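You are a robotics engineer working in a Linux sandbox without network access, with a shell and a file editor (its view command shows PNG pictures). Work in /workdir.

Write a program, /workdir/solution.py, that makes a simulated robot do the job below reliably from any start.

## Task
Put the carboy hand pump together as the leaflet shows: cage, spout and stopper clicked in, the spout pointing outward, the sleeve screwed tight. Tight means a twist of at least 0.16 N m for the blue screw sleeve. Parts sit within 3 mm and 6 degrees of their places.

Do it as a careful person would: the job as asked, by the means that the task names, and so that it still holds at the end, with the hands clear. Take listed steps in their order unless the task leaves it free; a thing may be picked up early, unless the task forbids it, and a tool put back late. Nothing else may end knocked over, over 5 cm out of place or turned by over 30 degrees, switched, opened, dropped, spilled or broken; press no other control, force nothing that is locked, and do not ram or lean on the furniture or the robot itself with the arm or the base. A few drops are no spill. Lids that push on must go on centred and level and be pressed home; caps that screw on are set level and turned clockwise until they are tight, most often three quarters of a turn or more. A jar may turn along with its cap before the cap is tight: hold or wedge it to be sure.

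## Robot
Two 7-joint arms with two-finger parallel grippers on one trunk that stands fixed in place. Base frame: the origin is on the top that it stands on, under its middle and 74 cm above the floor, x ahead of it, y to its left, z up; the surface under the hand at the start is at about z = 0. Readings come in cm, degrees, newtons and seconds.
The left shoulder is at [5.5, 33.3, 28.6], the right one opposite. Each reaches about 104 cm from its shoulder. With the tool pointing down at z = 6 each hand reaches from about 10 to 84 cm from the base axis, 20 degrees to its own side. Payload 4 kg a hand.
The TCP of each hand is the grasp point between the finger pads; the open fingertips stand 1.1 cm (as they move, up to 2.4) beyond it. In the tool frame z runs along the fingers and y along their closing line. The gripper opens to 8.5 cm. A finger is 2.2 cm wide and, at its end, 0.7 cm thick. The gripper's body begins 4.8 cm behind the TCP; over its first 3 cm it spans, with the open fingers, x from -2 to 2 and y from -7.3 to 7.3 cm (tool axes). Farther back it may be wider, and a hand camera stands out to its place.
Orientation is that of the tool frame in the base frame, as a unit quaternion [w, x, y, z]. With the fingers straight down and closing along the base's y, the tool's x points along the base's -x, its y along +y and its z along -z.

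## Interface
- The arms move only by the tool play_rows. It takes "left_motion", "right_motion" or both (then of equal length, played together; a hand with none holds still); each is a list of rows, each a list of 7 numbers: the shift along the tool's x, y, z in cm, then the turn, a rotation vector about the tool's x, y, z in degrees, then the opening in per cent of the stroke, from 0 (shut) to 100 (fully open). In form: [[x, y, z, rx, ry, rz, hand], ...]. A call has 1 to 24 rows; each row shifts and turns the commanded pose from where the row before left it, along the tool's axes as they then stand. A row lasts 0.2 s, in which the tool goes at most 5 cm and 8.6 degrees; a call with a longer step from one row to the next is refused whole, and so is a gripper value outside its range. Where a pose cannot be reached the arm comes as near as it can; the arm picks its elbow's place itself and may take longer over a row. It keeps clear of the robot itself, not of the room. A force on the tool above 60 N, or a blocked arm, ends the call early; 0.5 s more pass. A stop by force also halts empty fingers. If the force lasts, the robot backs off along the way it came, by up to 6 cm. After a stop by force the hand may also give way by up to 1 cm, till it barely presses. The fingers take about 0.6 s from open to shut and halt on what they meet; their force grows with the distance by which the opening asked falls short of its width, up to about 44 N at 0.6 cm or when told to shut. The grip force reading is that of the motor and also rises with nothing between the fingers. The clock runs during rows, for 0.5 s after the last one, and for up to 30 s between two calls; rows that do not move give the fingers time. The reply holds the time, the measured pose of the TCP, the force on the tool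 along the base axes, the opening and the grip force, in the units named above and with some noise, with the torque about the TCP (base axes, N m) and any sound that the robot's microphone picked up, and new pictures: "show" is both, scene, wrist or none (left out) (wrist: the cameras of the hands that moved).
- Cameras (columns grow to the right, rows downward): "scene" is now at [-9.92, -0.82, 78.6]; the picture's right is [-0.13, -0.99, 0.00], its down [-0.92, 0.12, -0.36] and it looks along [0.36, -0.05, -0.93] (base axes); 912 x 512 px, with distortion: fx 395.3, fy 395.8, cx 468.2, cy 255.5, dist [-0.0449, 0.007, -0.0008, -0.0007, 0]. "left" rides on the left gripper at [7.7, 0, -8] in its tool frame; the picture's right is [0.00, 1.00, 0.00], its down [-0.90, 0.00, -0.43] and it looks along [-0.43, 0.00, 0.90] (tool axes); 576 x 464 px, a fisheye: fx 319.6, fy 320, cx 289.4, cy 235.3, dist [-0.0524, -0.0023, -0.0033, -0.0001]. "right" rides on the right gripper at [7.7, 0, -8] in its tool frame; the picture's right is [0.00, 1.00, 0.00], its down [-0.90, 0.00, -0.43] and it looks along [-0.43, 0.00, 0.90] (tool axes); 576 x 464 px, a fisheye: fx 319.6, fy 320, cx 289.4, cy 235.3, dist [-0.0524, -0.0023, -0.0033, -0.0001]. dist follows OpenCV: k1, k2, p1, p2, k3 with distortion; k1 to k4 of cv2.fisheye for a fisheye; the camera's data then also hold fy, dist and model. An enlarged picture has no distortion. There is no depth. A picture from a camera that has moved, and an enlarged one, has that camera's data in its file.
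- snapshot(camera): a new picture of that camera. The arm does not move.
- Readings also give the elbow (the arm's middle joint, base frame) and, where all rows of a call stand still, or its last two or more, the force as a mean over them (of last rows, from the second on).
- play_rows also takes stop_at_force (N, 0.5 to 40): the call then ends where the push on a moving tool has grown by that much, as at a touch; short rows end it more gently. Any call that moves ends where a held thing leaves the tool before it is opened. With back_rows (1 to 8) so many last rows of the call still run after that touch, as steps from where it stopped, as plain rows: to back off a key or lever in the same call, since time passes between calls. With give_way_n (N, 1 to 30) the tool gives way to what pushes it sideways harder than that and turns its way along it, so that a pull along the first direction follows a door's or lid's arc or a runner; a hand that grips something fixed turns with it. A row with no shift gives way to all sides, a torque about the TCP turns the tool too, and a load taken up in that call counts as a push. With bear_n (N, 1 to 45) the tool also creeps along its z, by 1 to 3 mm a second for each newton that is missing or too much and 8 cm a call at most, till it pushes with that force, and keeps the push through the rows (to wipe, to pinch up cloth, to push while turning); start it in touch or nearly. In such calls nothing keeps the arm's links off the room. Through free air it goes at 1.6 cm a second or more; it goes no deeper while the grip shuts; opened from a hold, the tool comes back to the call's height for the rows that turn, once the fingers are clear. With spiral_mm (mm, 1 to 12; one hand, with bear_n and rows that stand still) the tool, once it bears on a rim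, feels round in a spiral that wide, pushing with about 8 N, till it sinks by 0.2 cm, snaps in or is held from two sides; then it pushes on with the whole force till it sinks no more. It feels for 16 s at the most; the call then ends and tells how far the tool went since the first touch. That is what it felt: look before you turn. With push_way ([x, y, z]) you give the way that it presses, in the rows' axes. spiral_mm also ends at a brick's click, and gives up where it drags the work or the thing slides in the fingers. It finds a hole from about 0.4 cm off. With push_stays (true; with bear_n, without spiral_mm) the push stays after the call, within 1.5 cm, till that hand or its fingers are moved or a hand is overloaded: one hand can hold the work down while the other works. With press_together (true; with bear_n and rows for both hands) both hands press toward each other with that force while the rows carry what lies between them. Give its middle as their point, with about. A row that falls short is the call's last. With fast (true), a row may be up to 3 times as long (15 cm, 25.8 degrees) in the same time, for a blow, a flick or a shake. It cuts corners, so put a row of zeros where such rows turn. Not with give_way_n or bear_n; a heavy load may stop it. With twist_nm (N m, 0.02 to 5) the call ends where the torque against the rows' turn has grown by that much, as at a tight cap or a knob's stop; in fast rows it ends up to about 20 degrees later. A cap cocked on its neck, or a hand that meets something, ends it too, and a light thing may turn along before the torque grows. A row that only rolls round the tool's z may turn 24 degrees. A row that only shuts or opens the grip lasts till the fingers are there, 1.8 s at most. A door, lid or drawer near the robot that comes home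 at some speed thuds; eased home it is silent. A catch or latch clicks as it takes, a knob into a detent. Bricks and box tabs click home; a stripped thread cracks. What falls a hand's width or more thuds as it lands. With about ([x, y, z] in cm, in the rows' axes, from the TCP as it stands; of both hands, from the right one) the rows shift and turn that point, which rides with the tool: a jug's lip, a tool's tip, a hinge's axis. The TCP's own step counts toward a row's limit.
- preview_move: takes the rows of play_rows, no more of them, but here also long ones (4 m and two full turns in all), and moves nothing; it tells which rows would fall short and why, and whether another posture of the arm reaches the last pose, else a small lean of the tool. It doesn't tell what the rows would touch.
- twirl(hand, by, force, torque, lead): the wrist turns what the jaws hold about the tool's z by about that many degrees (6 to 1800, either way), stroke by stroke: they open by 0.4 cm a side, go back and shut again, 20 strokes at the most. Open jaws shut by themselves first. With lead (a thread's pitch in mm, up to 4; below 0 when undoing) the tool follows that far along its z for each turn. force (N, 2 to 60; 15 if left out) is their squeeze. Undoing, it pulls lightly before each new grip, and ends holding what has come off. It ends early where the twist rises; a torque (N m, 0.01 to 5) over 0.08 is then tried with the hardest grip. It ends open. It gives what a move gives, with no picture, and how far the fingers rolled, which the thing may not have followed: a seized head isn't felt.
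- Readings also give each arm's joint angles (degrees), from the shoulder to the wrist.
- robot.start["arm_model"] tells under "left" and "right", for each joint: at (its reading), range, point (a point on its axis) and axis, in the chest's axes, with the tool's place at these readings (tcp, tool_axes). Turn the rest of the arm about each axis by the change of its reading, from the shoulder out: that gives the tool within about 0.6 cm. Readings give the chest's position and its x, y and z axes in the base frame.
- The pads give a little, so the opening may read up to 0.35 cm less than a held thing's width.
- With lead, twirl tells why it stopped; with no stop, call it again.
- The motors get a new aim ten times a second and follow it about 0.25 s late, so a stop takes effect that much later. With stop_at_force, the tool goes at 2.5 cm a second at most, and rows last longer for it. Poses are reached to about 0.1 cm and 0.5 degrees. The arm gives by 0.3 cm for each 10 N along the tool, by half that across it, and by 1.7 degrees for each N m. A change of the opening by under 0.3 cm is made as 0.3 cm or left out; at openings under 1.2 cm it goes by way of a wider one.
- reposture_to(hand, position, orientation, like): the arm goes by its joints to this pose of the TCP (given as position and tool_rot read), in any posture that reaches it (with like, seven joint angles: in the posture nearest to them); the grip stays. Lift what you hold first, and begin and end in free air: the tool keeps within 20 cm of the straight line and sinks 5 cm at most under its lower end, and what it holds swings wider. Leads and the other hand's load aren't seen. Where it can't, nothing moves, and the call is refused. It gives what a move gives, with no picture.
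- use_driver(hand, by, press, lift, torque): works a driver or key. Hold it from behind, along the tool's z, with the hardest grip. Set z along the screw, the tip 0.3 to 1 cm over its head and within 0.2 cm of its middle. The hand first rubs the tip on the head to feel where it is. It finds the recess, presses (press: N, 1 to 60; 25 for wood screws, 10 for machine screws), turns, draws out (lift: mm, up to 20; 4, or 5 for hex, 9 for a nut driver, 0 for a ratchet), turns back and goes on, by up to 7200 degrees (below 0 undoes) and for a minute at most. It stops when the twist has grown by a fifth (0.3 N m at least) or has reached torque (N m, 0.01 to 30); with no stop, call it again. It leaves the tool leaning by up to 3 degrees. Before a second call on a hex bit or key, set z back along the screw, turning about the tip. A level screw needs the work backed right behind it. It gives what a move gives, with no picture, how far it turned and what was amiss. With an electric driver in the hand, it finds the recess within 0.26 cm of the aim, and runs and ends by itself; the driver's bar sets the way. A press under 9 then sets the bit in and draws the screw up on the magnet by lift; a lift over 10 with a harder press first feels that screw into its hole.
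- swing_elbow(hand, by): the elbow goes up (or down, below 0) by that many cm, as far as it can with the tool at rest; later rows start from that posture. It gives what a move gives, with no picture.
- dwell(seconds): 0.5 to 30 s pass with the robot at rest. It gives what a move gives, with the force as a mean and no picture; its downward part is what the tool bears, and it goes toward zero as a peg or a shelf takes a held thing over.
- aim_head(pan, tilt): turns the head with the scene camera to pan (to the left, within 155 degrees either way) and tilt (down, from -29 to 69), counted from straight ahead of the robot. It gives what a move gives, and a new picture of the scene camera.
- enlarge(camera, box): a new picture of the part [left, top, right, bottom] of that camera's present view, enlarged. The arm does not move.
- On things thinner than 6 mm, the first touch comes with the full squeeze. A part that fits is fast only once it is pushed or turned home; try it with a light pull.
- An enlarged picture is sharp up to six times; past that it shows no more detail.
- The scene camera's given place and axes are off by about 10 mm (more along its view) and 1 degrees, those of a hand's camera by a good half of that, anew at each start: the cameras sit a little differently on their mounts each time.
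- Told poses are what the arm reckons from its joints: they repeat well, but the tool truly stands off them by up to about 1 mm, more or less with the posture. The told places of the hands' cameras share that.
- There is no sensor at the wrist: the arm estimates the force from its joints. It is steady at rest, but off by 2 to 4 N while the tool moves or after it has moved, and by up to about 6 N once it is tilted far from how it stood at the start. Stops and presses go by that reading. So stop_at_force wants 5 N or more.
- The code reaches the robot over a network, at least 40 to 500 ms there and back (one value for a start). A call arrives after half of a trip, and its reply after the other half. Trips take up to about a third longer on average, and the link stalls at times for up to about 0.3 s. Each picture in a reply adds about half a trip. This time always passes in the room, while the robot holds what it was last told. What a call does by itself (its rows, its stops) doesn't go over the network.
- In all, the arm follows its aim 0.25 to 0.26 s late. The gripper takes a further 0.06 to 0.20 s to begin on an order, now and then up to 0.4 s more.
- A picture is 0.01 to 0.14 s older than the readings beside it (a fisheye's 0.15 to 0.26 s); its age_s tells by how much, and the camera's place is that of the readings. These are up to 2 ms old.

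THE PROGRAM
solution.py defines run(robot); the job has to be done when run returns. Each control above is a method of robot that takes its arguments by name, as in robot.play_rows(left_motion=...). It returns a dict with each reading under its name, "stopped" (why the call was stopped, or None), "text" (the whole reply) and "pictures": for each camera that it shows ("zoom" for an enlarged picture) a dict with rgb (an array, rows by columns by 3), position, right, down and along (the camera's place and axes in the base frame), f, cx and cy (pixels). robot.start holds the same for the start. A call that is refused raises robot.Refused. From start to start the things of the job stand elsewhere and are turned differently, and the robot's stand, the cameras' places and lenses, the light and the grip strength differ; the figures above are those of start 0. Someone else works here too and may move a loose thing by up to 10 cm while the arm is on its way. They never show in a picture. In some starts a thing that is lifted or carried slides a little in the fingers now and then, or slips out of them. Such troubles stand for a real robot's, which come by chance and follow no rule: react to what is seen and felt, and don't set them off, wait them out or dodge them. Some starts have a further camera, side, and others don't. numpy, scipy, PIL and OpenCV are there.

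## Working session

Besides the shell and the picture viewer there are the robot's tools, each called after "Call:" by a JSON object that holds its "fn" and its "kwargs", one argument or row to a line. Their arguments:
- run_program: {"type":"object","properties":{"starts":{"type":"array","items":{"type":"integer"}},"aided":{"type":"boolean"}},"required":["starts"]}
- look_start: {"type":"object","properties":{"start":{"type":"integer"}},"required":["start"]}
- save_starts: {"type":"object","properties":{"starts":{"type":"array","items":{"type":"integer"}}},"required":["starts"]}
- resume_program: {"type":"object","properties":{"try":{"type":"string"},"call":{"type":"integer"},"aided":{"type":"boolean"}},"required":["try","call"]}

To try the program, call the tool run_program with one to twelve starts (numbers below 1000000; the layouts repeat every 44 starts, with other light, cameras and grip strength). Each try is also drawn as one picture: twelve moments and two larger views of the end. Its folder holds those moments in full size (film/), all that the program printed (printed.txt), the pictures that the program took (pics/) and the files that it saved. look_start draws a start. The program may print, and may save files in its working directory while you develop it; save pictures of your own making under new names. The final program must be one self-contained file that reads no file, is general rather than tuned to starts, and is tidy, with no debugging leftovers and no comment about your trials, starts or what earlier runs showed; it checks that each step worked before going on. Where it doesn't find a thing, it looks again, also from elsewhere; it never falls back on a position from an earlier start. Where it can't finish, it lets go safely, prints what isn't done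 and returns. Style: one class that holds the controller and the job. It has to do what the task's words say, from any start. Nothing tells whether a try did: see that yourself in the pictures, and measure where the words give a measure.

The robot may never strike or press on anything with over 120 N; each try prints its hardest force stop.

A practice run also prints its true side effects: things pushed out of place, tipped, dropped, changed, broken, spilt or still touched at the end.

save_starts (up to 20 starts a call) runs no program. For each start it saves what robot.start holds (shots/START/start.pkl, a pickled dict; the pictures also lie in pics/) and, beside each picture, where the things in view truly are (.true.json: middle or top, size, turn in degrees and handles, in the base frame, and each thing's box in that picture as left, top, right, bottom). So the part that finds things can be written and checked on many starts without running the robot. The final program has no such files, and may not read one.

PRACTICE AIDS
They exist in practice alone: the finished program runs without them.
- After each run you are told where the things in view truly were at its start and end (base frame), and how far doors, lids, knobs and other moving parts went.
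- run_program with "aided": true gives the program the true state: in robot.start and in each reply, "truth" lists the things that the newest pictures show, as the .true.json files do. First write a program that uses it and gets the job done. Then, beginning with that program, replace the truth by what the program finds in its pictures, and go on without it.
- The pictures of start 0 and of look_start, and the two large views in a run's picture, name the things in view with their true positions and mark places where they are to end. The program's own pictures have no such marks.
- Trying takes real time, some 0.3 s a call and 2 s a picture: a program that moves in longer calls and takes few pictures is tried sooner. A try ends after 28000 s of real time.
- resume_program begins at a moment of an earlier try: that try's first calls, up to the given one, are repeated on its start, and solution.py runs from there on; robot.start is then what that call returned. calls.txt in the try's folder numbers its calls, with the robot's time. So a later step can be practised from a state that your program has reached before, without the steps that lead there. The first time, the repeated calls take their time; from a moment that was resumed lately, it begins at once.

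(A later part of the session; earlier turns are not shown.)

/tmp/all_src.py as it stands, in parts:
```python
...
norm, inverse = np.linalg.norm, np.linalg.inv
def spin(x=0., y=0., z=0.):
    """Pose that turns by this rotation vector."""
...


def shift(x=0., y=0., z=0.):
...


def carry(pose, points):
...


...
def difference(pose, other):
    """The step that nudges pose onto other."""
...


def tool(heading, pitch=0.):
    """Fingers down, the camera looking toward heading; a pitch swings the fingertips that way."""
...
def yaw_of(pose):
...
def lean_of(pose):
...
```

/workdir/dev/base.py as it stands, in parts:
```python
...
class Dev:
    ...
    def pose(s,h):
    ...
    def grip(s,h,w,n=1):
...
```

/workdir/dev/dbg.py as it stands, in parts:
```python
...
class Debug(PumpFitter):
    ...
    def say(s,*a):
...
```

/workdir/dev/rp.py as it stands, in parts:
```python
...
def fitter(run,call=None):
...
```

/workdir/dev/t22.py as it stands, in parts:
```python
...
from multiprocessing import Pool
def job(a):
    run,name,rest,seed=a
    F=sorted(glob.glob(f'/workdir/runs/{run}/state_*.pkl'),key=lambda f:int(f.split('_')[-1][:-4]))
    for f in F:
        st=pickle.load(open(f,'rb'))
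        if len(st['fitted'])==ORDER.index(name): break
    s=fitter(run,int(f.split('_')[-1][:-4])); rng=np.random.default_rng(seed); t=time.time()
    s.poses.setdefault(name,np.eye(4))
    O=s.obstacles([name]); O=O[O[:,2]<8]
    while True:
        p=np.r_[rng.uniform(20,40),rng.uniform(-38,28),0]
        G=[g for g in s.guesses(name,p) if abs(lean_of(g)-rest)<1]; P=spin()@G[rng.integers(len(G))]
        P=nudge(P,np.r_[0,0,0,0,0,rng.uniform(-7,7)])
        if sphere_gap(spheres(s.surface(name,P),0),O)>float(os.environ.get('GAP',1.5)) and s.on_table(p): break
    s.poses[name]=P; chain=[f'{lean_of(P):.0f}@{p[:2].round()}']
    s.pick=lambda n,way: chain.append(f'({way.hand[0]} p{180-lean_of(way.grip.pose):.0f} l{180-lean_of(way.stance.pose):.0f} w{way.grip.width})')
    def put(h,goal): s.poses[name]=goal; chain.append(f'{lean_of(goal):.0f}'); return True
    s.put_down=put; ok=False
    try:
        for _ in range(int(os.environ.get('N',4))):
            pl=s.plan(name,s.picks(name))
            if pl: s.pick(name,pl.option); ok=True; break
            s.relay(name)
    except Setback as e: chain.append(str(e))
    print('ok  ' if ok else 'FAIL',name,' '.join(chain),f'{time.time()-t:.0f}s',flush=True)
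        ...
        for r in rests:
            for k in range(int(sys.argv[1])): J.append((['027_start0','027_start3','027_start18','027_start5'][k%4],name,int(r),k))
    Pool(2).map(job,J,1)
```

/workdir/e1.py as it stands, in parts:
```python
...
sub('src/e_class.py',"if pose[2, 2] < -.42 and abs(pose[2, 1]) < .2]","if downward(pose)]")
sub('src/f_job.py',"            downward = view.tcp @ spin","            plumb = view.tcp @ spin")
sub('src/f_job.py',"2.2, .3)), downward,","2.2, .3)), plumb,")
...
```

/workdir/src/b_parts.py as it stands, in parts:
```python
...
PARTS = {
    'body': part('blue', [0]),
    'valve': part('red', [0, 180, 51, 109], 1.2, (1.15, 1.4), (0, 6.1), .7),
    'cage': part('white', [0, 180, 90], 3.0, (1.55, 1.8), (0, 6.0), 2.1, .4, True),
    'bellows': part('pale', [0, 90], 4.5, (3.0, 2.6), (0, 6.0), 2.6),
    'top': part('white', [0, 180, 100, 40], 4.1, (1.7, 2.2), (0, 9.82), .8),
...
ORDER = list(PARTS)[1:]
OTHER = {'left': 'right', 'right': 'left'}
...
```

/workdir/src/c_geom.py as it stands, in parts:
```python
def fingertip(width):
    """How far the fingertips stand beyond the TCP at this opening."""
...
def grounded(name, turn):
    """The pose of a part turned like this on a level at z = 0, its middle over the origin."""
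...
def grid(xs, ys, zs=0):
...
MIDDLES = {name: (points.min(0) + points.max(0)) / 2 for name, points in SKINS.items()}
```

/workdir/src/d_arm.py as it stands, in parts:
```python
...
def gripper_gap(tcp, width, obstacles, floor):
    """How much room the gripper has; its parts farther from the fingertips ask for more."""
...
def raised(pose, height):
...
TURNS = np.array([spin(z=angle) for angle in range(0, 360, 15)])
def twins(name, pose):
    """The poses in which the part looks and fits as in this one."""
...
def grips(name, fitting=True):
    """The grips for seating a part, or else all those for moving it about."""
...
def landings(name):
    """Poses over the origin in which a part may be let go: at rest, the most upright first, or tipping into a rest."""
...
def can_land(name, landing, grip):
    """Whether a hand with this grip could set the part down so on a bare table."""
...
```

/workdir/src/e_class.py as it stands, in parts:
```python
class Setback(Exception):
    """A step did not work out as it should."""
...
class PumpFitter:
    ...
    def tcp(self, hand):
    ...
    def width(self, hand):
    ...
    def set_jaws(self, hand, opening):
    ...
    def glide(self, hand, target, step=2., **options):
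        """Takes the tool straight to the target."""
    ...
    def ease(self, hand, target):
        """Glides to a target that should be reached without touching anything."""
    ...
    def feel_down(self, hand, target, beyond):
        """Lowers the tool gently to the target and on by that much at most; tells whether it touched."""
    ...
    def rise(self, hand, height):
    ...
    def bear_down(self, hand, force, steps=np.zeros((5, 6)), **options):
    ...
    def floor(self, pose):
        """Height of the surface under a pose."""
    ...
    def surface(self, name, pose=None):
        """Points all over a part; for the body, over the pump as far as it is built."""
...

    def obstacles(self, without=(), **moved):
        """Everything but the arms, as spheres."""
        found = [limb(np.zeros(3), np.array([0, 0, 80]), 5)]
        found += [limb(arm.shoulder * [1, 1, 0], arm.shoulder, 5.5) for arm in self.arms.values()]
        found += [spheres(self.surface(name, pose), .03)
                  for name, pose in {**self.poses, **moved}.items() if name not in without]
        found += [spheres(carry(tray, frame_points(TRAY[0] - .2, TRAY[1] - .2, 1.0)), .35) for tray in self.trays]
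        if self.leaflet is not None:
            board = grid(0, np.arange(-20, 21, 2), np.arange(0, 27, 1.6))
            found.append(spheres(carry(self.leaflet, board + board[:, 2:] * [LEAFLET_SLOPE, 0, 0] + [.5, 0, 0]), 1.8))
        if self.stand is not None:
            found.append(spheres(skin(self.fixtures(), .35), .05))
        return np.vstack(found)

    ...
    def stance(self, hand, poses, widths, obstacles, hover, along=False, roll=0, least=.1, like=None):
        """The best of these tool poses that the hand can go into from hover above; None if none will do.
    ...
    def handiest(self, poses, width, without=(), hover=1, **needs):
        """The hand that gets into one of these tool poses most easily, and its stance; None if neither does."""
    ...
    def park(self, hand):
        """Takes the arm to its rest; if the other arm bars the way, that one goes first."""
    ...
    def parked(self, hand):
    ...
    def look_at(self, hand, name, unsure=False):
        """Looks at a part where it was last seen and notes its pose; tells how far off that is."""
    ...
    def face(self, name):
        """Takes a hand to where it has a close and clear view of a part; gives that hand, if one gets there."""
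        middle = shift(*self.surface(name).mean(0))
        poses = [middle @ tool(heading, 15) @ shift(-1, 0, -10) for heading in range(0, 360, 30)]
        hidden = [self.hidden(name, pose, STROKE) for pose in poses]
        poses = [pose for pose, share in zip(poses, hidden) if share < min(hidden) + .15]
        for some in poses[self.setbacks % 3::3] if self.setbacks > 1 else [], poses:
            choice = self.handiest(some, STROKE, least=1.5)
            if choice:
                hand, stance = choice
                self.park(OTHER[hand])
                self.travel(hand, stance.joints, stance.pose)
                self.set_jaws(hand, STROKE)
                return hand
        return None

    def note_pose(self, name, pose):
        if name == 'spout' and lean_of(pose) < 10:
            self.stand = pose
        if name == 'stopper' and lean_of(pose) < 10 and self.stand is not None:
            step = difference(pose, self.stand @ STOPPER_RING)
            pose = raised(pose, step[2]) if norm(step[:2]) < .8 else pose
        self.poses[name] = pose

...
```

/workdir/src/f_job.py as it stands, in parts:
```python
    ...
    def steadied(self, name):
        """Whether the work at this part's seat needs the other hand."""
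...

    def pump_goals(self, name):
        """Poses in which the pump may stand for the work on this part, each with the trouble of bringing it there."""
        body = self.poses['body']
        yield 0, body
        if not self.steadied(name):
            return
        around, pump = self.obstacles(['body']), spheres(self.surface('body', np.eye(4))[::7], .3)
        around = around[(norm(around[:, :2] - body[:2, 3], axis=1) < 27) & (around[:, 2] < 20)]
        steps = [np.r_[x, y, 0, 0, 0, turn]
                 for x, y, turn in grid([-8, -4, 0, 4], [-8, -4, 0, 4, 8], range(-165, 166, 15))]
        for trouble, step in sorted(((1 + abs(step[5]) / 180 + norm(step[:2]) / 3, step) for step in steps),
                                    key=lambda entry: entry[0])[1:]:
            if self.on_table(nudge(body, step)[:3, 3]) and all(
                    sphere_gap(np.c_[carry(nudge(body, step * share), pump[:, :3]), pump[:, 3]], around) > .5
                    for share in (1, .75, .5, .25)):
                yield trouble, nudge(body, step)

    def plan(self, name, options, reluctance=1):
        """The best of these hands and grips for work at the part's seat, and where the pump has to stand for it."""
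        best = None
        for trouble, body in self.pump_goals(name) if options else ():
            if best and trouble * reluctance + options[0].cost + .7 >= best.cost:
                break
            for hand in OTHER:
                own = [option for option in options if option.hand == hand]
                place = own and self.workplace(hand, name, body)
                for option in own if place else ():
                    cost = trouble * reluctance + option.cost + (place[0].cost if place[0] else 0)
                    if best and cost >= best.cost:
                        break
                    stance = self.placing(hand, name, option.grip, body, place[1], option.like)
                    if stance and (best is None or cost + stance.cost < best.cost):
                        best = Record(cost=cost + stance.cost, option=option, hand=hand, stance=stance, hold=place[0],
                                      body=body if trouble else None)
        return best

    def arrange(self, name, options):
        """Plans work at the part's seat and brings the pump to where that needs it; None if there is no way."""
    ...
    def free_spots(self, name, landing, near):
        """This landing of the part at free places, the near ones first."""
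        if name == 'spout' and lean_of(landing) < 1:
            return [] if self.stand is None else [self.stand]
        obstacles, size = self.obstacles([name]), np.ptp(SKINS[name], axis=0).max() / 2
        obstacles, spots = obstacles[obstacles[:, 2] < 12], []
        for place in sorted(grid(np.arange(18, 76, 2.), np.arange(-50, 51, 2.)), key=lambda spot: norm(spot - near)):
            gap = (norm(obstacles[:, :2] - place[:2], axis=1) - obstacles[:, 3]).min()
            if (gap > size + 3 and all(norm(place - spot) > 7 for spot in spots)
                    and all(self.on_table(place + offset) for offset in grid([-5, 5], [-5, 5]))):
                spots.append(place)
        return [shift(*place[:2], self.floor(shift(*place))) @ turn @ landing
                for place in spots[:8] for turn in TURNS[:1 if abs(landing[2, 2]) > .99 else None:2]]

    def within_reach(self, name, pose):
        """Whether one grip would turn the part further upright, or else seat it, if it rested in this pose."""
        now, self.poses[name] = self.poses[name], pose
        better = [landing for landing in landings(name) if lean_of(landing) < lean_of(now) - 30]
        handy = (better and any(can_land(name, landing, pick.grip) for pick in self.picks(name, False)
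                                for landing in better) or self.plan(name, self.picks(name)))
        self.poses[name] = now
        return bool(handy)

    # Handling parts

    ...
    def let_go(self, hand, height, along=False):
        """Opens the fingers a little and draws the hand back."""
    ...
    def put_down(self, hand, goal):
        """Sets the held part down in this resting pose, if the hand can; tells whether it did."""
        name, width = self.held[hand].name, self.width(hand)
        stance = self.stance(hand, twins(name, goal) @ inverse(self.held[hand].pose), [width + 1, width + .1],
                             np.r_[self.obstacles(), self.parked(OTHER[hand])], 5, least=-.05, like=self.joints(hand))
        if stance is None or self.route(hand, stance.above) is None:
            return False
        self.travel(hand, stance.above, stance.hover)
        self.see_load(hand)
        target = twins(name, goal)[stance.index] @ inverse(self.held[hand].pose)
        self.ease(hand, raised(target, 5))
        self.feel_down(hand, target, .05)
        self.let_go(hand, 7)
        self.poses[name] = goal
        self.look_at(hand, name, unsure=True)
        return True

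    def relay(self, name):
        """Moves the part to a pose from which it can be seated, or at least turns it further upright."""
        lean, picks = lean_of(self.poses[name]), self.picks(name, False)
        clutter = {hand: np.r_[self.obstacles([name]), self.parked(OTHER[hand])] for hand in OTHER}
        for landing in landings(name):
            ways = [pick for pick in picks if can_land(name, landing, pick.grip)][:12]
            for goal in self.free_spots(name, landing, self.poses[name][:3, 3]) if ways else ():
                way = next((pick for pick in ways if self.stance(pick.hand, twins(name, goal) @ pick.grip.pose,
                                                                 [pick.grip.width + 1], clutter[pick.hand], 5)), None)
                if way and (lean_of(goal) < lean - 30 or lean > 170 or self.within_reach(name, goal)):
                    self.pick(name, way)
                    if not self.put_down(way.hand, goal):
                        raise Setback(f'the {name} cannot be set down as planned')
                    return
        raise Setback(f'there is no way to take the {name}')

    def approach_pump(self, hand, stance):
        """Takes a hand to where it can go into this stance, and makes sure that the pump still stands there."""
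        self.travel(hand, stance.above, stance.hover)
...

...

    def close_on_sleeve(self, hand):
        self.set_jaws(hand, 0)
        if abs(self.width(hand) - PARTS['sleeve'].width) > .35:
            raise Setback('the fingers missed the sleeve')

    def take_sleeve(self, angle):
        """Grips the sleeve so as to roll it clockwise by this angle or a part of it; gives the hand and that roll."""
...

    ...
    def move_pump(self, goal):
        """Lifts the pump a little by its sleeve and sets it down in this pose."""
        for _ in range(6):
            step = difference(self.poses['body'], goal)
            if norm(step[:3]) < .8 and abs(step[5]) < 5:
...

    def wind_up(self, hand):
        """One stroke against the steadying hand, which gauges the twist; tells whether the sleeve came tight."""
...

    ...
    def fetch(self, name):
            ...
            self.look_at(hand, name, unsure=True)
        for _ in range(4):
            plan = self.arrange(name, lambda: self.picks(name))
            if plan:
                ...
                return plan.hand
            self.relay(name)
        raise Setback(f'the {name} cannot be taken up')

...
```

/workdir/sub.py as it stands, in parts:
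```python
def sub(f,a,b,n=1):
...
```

```bash
cd /workdir && python3 - <<'E'
import re
s=open('src/f_job.py').read()
a=s.index('    def within_reach'); b=s.index('    # Handling parts')
s=s[:a]+'''    def relocations(self, name, below=np.inf):
        """The ways to take a loose part up and set it down at a free place, leaning less than this."""
        picks = self.picks(name, False)
        clutter = {hand: np.r_[self.obstacles([name]), self.parked(OTHER[hand])] for hand in OTHER}
        for landing in landings(name):
            ways = {}
            for pick in picks if lean_of(landing) < below else ():
                kind = pick.hand, pick.grip.width, *np.round(pick.grip.pose[2, :3], 2)
                if kind not in ways and can_land(name, landing, pick.grip):
                    ways[kind] = pick
            for goal in self.free_spots(name, landing, self.poses[name][:3, 3]) if ways else ():
                for way in ways.values():
                    if self.stance(way.hand, twins(name, goal) @ way.grip.pose, [way.grip.width + 1], clutter[way.hand], 5):
                        yield way, goal
                        break

    def within_reach(self, name, pose):
        """Whether one grip would seat the part, or else turn it further upright, if it rested in this pose."""
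        now, self.poses[name] = self.poses[name], pose
        handy = lean_of(now) > 30 and any(self.relocations(name, lean_of(now) - 30)) or self.plan(name, self.picks(name))
        self.poses[name] = now
        return bool(handy)

'''+s[b:]
a=s.index('    def relay'); b=s.index('    def approach_pump')
s=s[:a]+'''    def relay(self, name):
        """Turns a loose part further upright or moves it to a handier place; tells whether there was a way."""
        lean = lean_of(self.poses[name])
        for way, goal in self.relocations(name, np.inf if lean < 30 else lean + 5):
            if lean_of(goal) < lean - 30 or self.within_reach(name, goal):
                self.pick(name, way)
                if not self.put_down(way.hand, goal):
                    raise Setback(f'the {name} cannot be set down as planned')
                return True
        return False

'''+s[b:]
s=s.replace('''        for _ in range(4):
            plan = self.arrange(name, lambda: self.picks(name))''','''        for _ in range(6):
            plan = self.arrange(name, lambda: self.picks(name))''')
s=s.replace('''            self.relay(name)
        raise Setback(f'the {name} cannot be taken up')''','''            gaps = {each: cdist(self.surface(name), self.surface(each)).min() for each in self.poses if each != 'body'}
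            if not any(self.relay(each) for each in sorted(gaps, key=gaps.get) if gaps[each] < 4):
                break
        raise Setback(f'the {name} cannot be taken up')''')
s=s.replace("if (gap > size + 3 and all(","if (gap > size + 4 and all(")
open('src/f_job.py','w').write(s)
t=open('dev/t22.py').read()
t=t.replace("            s.relay(name)\n","""            gaps = {each: cdist(s.surface(name), s.surface(each)).min() for each in s.poses if each != 'body'}
            if not any(s.relay(each) for each in sorted(gaps, key=gaps.get) if gaps[each] < 4):
                O=s.obstacles([name]); D=cdist(s.surface(name),O[:,:3]).min(0); chain.append(f'STUCK near {O[D.argmin()]} {D.min():.1f} body {cdist(s.surface(name),s.surface("body")).min():.1f} picks {len(s.picks(name,False))}'); break
""").replace("get('N',4)","get('N',6)").replace("s.pick=lambda n,way: chain.append(f'({way.hand[0]}","cur=[0]\n    s.pick=lambda n,way: cur.append(n) or chain.append(f'({n[:3]} {way.hand[0]}").replace("s.poses[name]=goal;","s.poses[cur[-1]]=settle(s,cur[-1],goal);")
t=t.replace("def job(a):","""def settle(s,n,g):
    if n=='spout' or lean_of(g)<1: return g
    r=max((r for r in PARTS[n].rests if lean_of(r)<lean_of(g)+1),key=lean_of); p=shift(*carry(g,MIDDLES[n])[:2])
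    return raised(p@spin(z=np.degrees(np.arctan2(g[1,2],g[0,2])))@grounded(n,r),s.floor(p))
def job(a):""")
open('dev/t22.py','w').write(t)
E
cd dev; GAP=.5 timeout 570 python3 t22.py 4 valve:51:109:180 cage:90 bellows:90 top:100 sleeve:90 spout:90 | sort -k2
```

```text
ok   bellows 90@[ 31. -16.] (bel r p90 l15 w4.6) 90 (bel r p45 l45 w4.5) 27s
ok   bellows 90@[ 33. -20.] (bel r p90 l0 w4.6) 90 (bel r p45 l45 w4.5) 5s
ok   bellows 90@[22. -9.] (bel r p105 l15 w4.5) 90 (bel l p45 l45 w4.5) 5s
ok   bellows 90@[30. 21.] (bel r p45 l45 w4.5) 0s
ok   cage 90@[ 33. -20.] (cag r p90 l0 w3.0) 90 (cag r p45 l45 w3.0) 17s
ok   cage 90@[28. -2.] (cag l p45 l45 w3.0) 1s
ok   cage 90@[32. 10.] (cag l p90 l15 w2.6) 90 (cag l p60 l30 w3.0) 0 (cag l p0 l0 w3.0) 16s
ok   sleeve 90@[ 25. -18.] (sle r p60 l30 w6.0) 1s
ok   sleeve 90@[ 31. -16.] (sle r p90 l15 w5.3) 90 (sle r p60 l30 w6.0) 15s
ok   sleeve 90@[22. -9.] (sle r p105 l15 w6.0) 90 (sle l p45 l45 w6.0) 7s
ok   sleeve 90@[35. -2.] (sle l p60 l30 w6.0) 0s
ok   spout 90@[32. 13.] (spo l p90 l0 w1.2) 90 (spo r p60 l30 w1.2) 0 (spo r p15 l15 w1.2) 11s
ok   top 100@[ 25. -18.] (top r p60 l40 w4.1) 0s
ok   top 100@[ 31. -16.] (top r p90 l10 w3.7) 100 (top r p90 l10 w4.1) 40 (top r p15 l25 w4.1) 5s
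ok   top 100@[ 33. -20.] (top r p90 l10 w3.7) 100 (top r p120 l20 w4.92) 65 (top r p45 l5 w4.1) 5s
ok   top 100@[22. -9.] (top r p105 l5 w4.92) 40 (top r p15 l26 w4.1) 2s
ok   valve 109@[ 33. -20.] (val r p105 l4 w1.88) 51 (val r p75 l24 w1.2) 51 (val r p60 l9 w1.88) 0 (val r p15 l15 w1.2) 6s
ok   valve 109@[28. -2.] (val l p60 l49 w1.88) 51 (val l p30 l21 w1.2) 2s
ok   valve 180@[ 33. -20.] (val r p165 l15 w1.88) 109 (val r p120 l11 w1.88) 76 (val r p75 l24 w1.2) 51 (val r p60 l9 w1.88) 0 (val r p15 l15 w1.2) 10s
ok   valve 180@[ 39. -17.] (val r p165 l15 w1.88) 109 (val l p105 l4 w1.88) 51 (val l p30 l21 w1.2) 5s
ok   valve 180@[22.  2.] (val r p165 l15 w1.88) 109 (val l p75 l34 w1.88) 63 (val l p30 l21 w1.2) 5s
ok   valve 51@[ 33. -20.] (val r p45 l6 w1.88) 0 (val r p15 l15 w1.2) 3s
ok   valve 51@[28. -2.] (val l p15 l36 w1.2) 1s
FAIL cage 90@[ 22. -22.] STUCK near [ 22.06 -19.76   2.76   0.03] 1.2 body 1.2 picks 0 4s
FAIL spout 90@[35. -2.] STUCK near [ 33.3  -10.     1.     0.35] 2.4 body 9.1 picks 33 339s
FAIL valve 109@[ 22. -22.] STUCK near [ 22.55 -19.97   0.92   0.03] 1.5 body 1.5 picks 0 1s
FAIL valve 109@[32. 10.] STUCK near [29.69  8.99  3.75  0.03] 2.8 body 2.8 picks 0 1s
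FAIL valve 180@[ 22. -22.] STUCK near [ 22.55 -19.97   0.92   0.03] 1.6 body 1.6 picks 0 7s
FAIL valve 51@[ 22. -22.] STUCK near [ 22.55 -19.97   1.38   0.03] 1.5 body 1.5 picks 0 2s
FAIL valve 51@[32. 10.] STUCK near [29.69  8.99  3.75  0.03] 2.8 body 2.8 picks 0 2s
```

```bash
cd /workdir/dev && cat > t23.py <<'E'
from rp import *
print([(round(180-lean_of(g.pose)),g.pose[:3,3].round(1).tolist(),g.pose[2,0].round(1)) for g in grips('spout') if abs(g.pose[0,1])>.9])
print(sorted({(round(180-lean_of(g.pose)),float(np.sign(g.pose[2,0]))) for g in grips('spout',False) if abs(g.pose[0,1])>.9}))
import rp
for lim in (-.42,-.2,.05):
  rp.downward=lambda p:p[2,2]<lim and abs(p[2,1])<.2
  for run in ['027_start0','027_start3','027_start18','027_start5','027_start10','027_start2']:
    for f in sorted(glob.glob(f'/workdir/runs/{run}/state_*.pkl'),key=lambda f:int(f.split('_')[-1][:-4])):
        if len(pickle.load(open(f,'rb'))['fitted'])==5: break
    s=fitter(run,int(f.split('_')[-1][:-4])); out=set()
    for h in OTHER:
        O=np.r_[s.obstacles(['spout']),s.parked(OTHER[h])]
        for g in grips('spout',False):
            if abs(g.pose[0,1])>.9 and 40<180-lean_of(g.pose)<95 and s.stance(h,[s.stand@g.pose],[2.2],O,5): out.add((int(np.sign(g.pose[1,2])),h[0],round(180-lean_of(g.pose))))
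    print(lim,run,s.stand[:2,3],round(yaw_of(s.stand)),sorted(out))
E
python3 t23.py | sed 's/np.float64//g' | cut -c1-700
```

```text
[(60, [0.0, 2.2, 4.5], (0.9)), (60, [-0.0, -2.2, 4.5], (-0.9)), (60, [-0.0, -2.2, 4.5], (0.9)), (60, [0.0, 2.2, 4.5], (-0.9))]
[(60, -1.0), (60, 1.0), (75, -1.0), (75, 1.0), (90, -1.0), (90, 1.0), (105, -1.0), (105, 1.0)]
-0.42 027_start0 [ 22.25 -23.17] -2 [(-1, 'l', 60)]
-0.42 027_start3 [ 27.98 -34.2 ] 8 [(1, 'r', 60)]
-0.42 027_start18 [ 27.93 -25.14] 3 [(1, 'r', 60)]
-0.42 027_start5 [ 27.59 -41.8 ] 6 [(1, 'r', 60)]
-0.42 027_start10 [ 27.35 -37.7 ] 18 [(-1, 'l', 60), (-1, 'r', 60), (1, 'r', 60)]
-0.42 027_start2 [ 28.1  -33.85] 12 [(1, 'r', 60)]
-0.2 027_start0 [ 22.25 -23.17] -2 [(-1, 'l', 60), (1, 'r', 75)]
-0.2 027_start3 [ 27.98 -34.2 ] 8 [(1, 'r', 60), (1, 'r', 75)]
-0.2 027_start18 [ 27.93 -25.14] 3 [(1, 'r', 60), (1, 'r', 75)]
-0.2 027_start5 [ 27.59 -41.8 ] 6 [(1, 'r', 60), (1, 'r', 75)]
-0.2 027_start10 [ 27.35 -37.7 ] 18 [(-1, 'l', 60), (-1, 'r', 60), (1, 'r', 60), (1, 'r', 75)]
-0.2 027_start2 [ 28.1  -33.85] 12 [(1, 'r', 60), (1, 'r', 75)]
0.05 027_start0 [ 22.25 -23.17] -2 [(-1, 'l', 60), (1, 'r', 75)]
0.05 027_start3 [ 27.98 -34.2 ] 8 [(1, 'r', 60), (1, 'r', 75)]
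0.05 027_start18 [ 27.93 -25.14] 3 [(1, 'r', 60), (1, 'r', 75)]
0.05 027_start5 [ 27.59 -41.8 ] 6 [(1, 'r', 60), (1, 'r', 75)]
0.05 027_start10 [ 27.35 -37.7 ] 18 [(-1, 'l', 60), (-1, 'r', 60), (1, 'r', 60), (1, 'r', 75)]
0.05 027_start2 [ 28.1  -33.85] 12 [(1, 'r', 60), (1, 'r', 75)]
```

```bash
cd /workdir && cat > e1.py <<'E'
from sub import sub
sub('src/f_job.py','''            return [] if self.stand is None else [self.stand]
''','''            return [] if self.stand is None else self.stand @ TURNS[::2]
''')
sub('src/e_class.py','''        if name == 'spout' and lean_of(pose) < 10:
            self.stand = pose
''','''        """Notes where a part is. The spout, unless it is turned aside in its stand, tells where that is."""
        if name == 'spout' and lean_of(pose) < 10:
            step = difference(pose if self.stand is None else self.stand, pose)
            self.stand = pose if abs(step[5]) < 12 or norm(step[:2]) > 2 else self.stand
''')
sub('src/f_job.py','''        self.feel_down(hand, target, .05)
''','''        self.feel_down(hand, target, .05)
        if name == 'spout' and lean_of(goal) < 10 and self.tcp(hand)[2, 3] - target[2, 3] > 1:
            self.bear_down(hand, 9, np.zeros((2, 6)), spiral_mm=5)
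''')
sub('src/f_job.py','''    def pump_goals(self, name):
        """Poses in which the pump may stand for the work on this part, each with the trouble of bringing it there."""
        body = self.poses['body']
        yield 0, body
        if not self.steadied(name):
            return
''','''    def pump_goals(self, turns):
        """Poses in which the pump may stand, turned by one of these angles, and the trouble of bringing it there."""
        body = self.poses['body']
        yield 0, body
''')
sub('src/f_job.py','''        steps = [np.r_[x, y, 0, 0, 0, turn]
                 for x, y, turn in grid([-8, -4, 0, 4], [-8, -4, 0, 4, 8], range(-165, 166, 15))]
''','''        steps = [np.r_[x, y, 0, 0, 0, turn] for x, y, turn in product([-8, -4, 0, 4], [-8, -4, 0, 4, 8], turns)]
''')
sub('src/f_job.py',"        for trouble, body in self.pump_goals(name) if options else ():","        for trouble, body in self.pump_goals(range(-165, 166, 15) if self.steadied(name) else ()) if options else ():")
sub('src/f_job.py','''    def wind_up(self, hand):''','''    def make_room(self, name):
        """Slides the pump by its neck away from a loose part; tells whether there was a way."""
        body, others = self.poses['body'], self.obstacles(['body'])
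        poses = [body @ shift(z=5.8) @ tool(heading, pitch) @ shift(z=.8 - fingertip(6))
                 for heading in range(0, 360, 15) for pitch in (0, 25, 50)]
        goals = [goal for _, goal in self.pump_goals([0])][1:]
        for goal in sorted(goals, key=lambda goal: -cdist(self.surface(name), self.surface('body', goal)).min())[:4]:
            way = goal @ inverse(body)
            choice = self.handiest([pose for pose in poses if all(gripper_gap(way @ pose @ shift(z=back), 7.6, others, 0) > .3
                                                                  for back in (0, -7))], 7.6, hover=7, along=True)
            if choice:
                hand = self.take_pump(*choice)
                self.glide(hand, raised(way @ self.tcp(hand), .1), .6, stop_at_force=15)
                self.poses['body'] = way @ self.poses['body']
                self.let_go(hand, 7, along=True)
                self.look_at(hand, 'body', unsure=True)
                return True
        return False

    def wind_up(self, hand):''')
sub('src/f_job.py','''            if choice:
                hand, stance = choice
                self.park(OTHER[hand])
                self.set_jaws(hand, 7.6)
                target = self.approach_pump(hand, stance)
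                self.ease(hand, raised(target, 5))
                self.ease(hand, target)
                self.close_on_sleeve(hand)
                return hand, roll
''','''            if choice:
                return self.take_pump(*choice), roll
''')
sub('src/f_job.py','''    def take_sleeve(self, angle):''','''    def take_pump(self, hand, stance):
        """Grips the pump in this stance, by its sleeve or its neck; gives the hand."""
        self.park(OTHER[hand])
        self.set_jaws(hand, 7.6)
        target = self.approach_pump(hand, stance)
        self.ease(hand, target @ shift(z=-5))
        self.ease(hand, target)
        self.close_on_pump(hand)
        return hand

    def take_sleeve(self, angle):''')
s=open('src/f_job.py').read().replace('close_on_sleeve','close_on_pump').replace("the fingers missed the sleeve","the fingers missed the pump"); open('src/f_job.py','w').write(s)
sub('src/f_job.py','''            gaps = {each: cdist(self.surface(name), self.surface(each)).min() for each in self.poses if each != 'body'}
            if not any(self.relay(each) for each in sorted(gaps, key=gaps.get) if gaps[each] < 4):
''','''            gaps = {each: cdist(self.surface(name)[:, :2], self.surface(each)[:, :2]).min() for each in self.poses}
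            if not any(self.make_room(name) if each == 'body' else self.relay(each)
                       for each in sorted(gaps, key=gaps.get) if gaps[each] < 5):
''')
t=open('dev/t22.py').read()
t=t.replace("""cdist(s.surface(name), s.surface(each)).min() for each in s.poses if each != 'body'}""","""cdist(s.surface(name)[:,:2], s.surface(each)[:,:2]).min() for each in s.poses}""").replace("any(s.relay(each) for each in sorted(gaps, key=gaps.get) if gaps[each] < 4)","any(s.make_room(name) if each=='body' else s.relay(each) for each in sorted(gaps, key=gaps.get) if gaps[each] < 5)")
t=t.replace("    s.put_down=put;","    s.take_pump=lambda h,st:chain.append(f'[ROOM {h[0]} l{180-lean_of(st.pose):.0f}]') or h\n    s.glide=s.let_go=s.look_at=lambda *a,**k:0\n    s.put_down=put;").replace("for k in range(int(sys.argv[1]))","for k in range(*map(int,sys.argv[1].split(':')))").replace("default_rng(seed)","default_rng([seed,rest,len(name)])")
open('dev/t22.py','w').write(t)
E
python3 e1.py; cd dev; GAP=.5 timeout 570 python3 t22.py 6 valve:51:109 cage:90 spout:90 | sort -k2 | cut -c1-200
```

```text
ok   cage 90@[ 29. -20.] (cag r p75 l15 w3.0) 90 (cag l p45 l45 w3.0) 12s
ok   cage 90@[ 30. -32.] (cag r p60 l30 w3.0) 0 (cag r p15 l15 w3.0) 5s
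ok   cage 90@[ 35. -15.] (cag r p90 l0 w3.0) 90 (cag l p60 l30 w3.0) 0 (cag r p0 l0 w3.0) 16s
ok   cage 90@[21.  3.] (cag l p90 l15 w2.6) 90 (cag r p60 l30 w3.0) 0 (cag l p0 l0 w3.0) 15s
ok   cage 90@[29. 14.] (cag l p90 l0 w3.0) 90 (cag l p60 l30 w3.0) 0 (cag l p0 l0 w3.0) 9s
ok   cage 90@[30. 11.] (cag l p90 l0 w3.0) 90 (cag l p60 l30 w3.0) 0 (cag l p0 l0 w3.0) 13s
ok   spout 90@[ 22. -12.] (spo l p75 l15 w1.2) 90 (spo l p60 l30 w1.2) 0 (spo r p15 l15 w1.2) 11s
ok   spout 90@[ 25. -37.] (spo r p60 l30 w1.2) 0 (spo r p15 l15 w1.2) 6s
ok   spout 90@[ 38. -18.] (spo r p90 l0 w1.2) 90 (spo r p60 l30 w1.2) 0 (spo r p15 l15 w1.2) 13s
ok   spout 90@[ 40. -33.] (spo r p60 l30 w1.2) 0 (spo r p15 l15 w1.2) 7s
ok   spout 90@[31. 16.] (spo r p60 l30 w1.2) 0 (spo r p15 l15 w1.2) 15s
ok   spout 90@[34. 23.] (spo l p90 l0 w1.2) 90 (spo l p60 l30 w1.2) 0 (spo r p15 l15 w1.2) 15s
ok   valve 109@[20. 15.] (val r p105 l4 w1.88) 51 (val r p30 l21 w1.2) 1s
ok   valve 109@[21. -6.] [ROOM r l0] (val r p105 l4 w1.88) 51 (val r p30 l21 w1.2) 2s
ok   valve 109@[22. 26.] (val l p135 l26 w1.88) 76 (val l p90 l39 w1.88) 51 (val l p15 l36 w1.2) 2s
ok   valve 109@[24. -4.] (val l p105 l4 w1.88) 51 (val r p30 l21 w1.2) 1s
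ok   valve 109@[34. -6.] [ROOM r l0] (val l p60 l49 w1.88) 51 (val r p30 l21 w1.2) 2s
ok   valve 51@[ 24. -17.] (val l p30 l21 w1.2) 1s
ok   valve 51@[21. -8.] (val l p30 l21 w1.2) 1s
ok   valve 51@[24. 13.] (val l p30 l21 w1.2) 0 (val r p15 l15 w1.2) 2s
ok   valve 51@[33.  1.] (val l p45 l6 w1.2) 0s
ok   valve 51@[33. 11.] (val r p30 l21 w1.2) 0s
FAIL valve 109@[ 32. -23.] (spo r p15 l15 w1.2) 0 (spo r p15 l15 w1.2) 0 (spo r p15 l15 w1.2) 0 (spo r p15 l15 w1.2) 0 (spo r p15 l15 w1.2) 0 (spo r p15 l15 w1.2) 0 18s
FAIL valve 51@[30. -9.] STUCK near [31.88 -8.7   0.92  0.03] 1.0 body 1.0 picks 0 2s
```

```bash
cd /workdir && cat > e1.py <<'E'
from sub import sub
sub('src/f_job.py','''        goals = [goal for _, goal in self.pump_goals([0])][1:]
        for goal in sorted(goals, key=lambda goal: -cdist(self.surface(name), self.surface('body', goal)).min())[:4]:
''','''        goals = [goal for _, goal in self.pump_goals([0]) if self.apart(name, 'body', goal) > self.apart(name, 'body') + 2]
        for goal in sorted(goals, key=lambda goal: -min(6, self.apart(name, 'body', goal))):
''')
sub('src/f_job.py','''            gaps = {each: cdist(self.surface(name)[:, :2], self.surface(each)[:, :2]).min() for each in self.poses}
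''','''            gaps = {each: self.apart(name, each) for each in self.poses if each == name or each != 'spout'}
''')
sub('src/e_class.py','''    def obstacles(self,''','''    def apart(self, name, other, pose=None):
        """The gap between two parts as seen from above, the other one where it is or in this pose."""
        return cdist(self.surface(name)[:, :2], self.surface(other, pose)[:, :2]).min()

    def obstacles(self,''')
E
python3 e1.py; cat > dev/x_drop.py <<'E'

LIMIT=7500; TRIES=7
class Trial(Debug):
    def carry_to_pump(s,hand):
        if not hasattr(s,'drops'):
            s.rng=np.random.default_rng(int(abs(s.poses['body'][:2,3]).sum()*1000)); s.drops=set(s.rng.choice(ORDER,3,replace=False))
        name=s.held[hand].name
        if name in s.drops:
            s.drops.remove(name); way=(s.poses['body']-s.tcp(hand))[:3,3]*[1,1,0]*s.rng.uniform(.2,.75)
            s.rise(hand,8); s.glide(hand,shift(*way)@s.tcp(hand),stop_at_force=10)
            s.set_jaws(hand,s.width(hand)+1); s.set_jaws(hand,0); s.say('DROPPED',name,s.tcp(hand)[:3,3])
            raise Setback('test drop')
        return super().carry_to_pump(hand)
E
python3 mk.py -x dev/x_drop.py
```

```text
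(no output)
```

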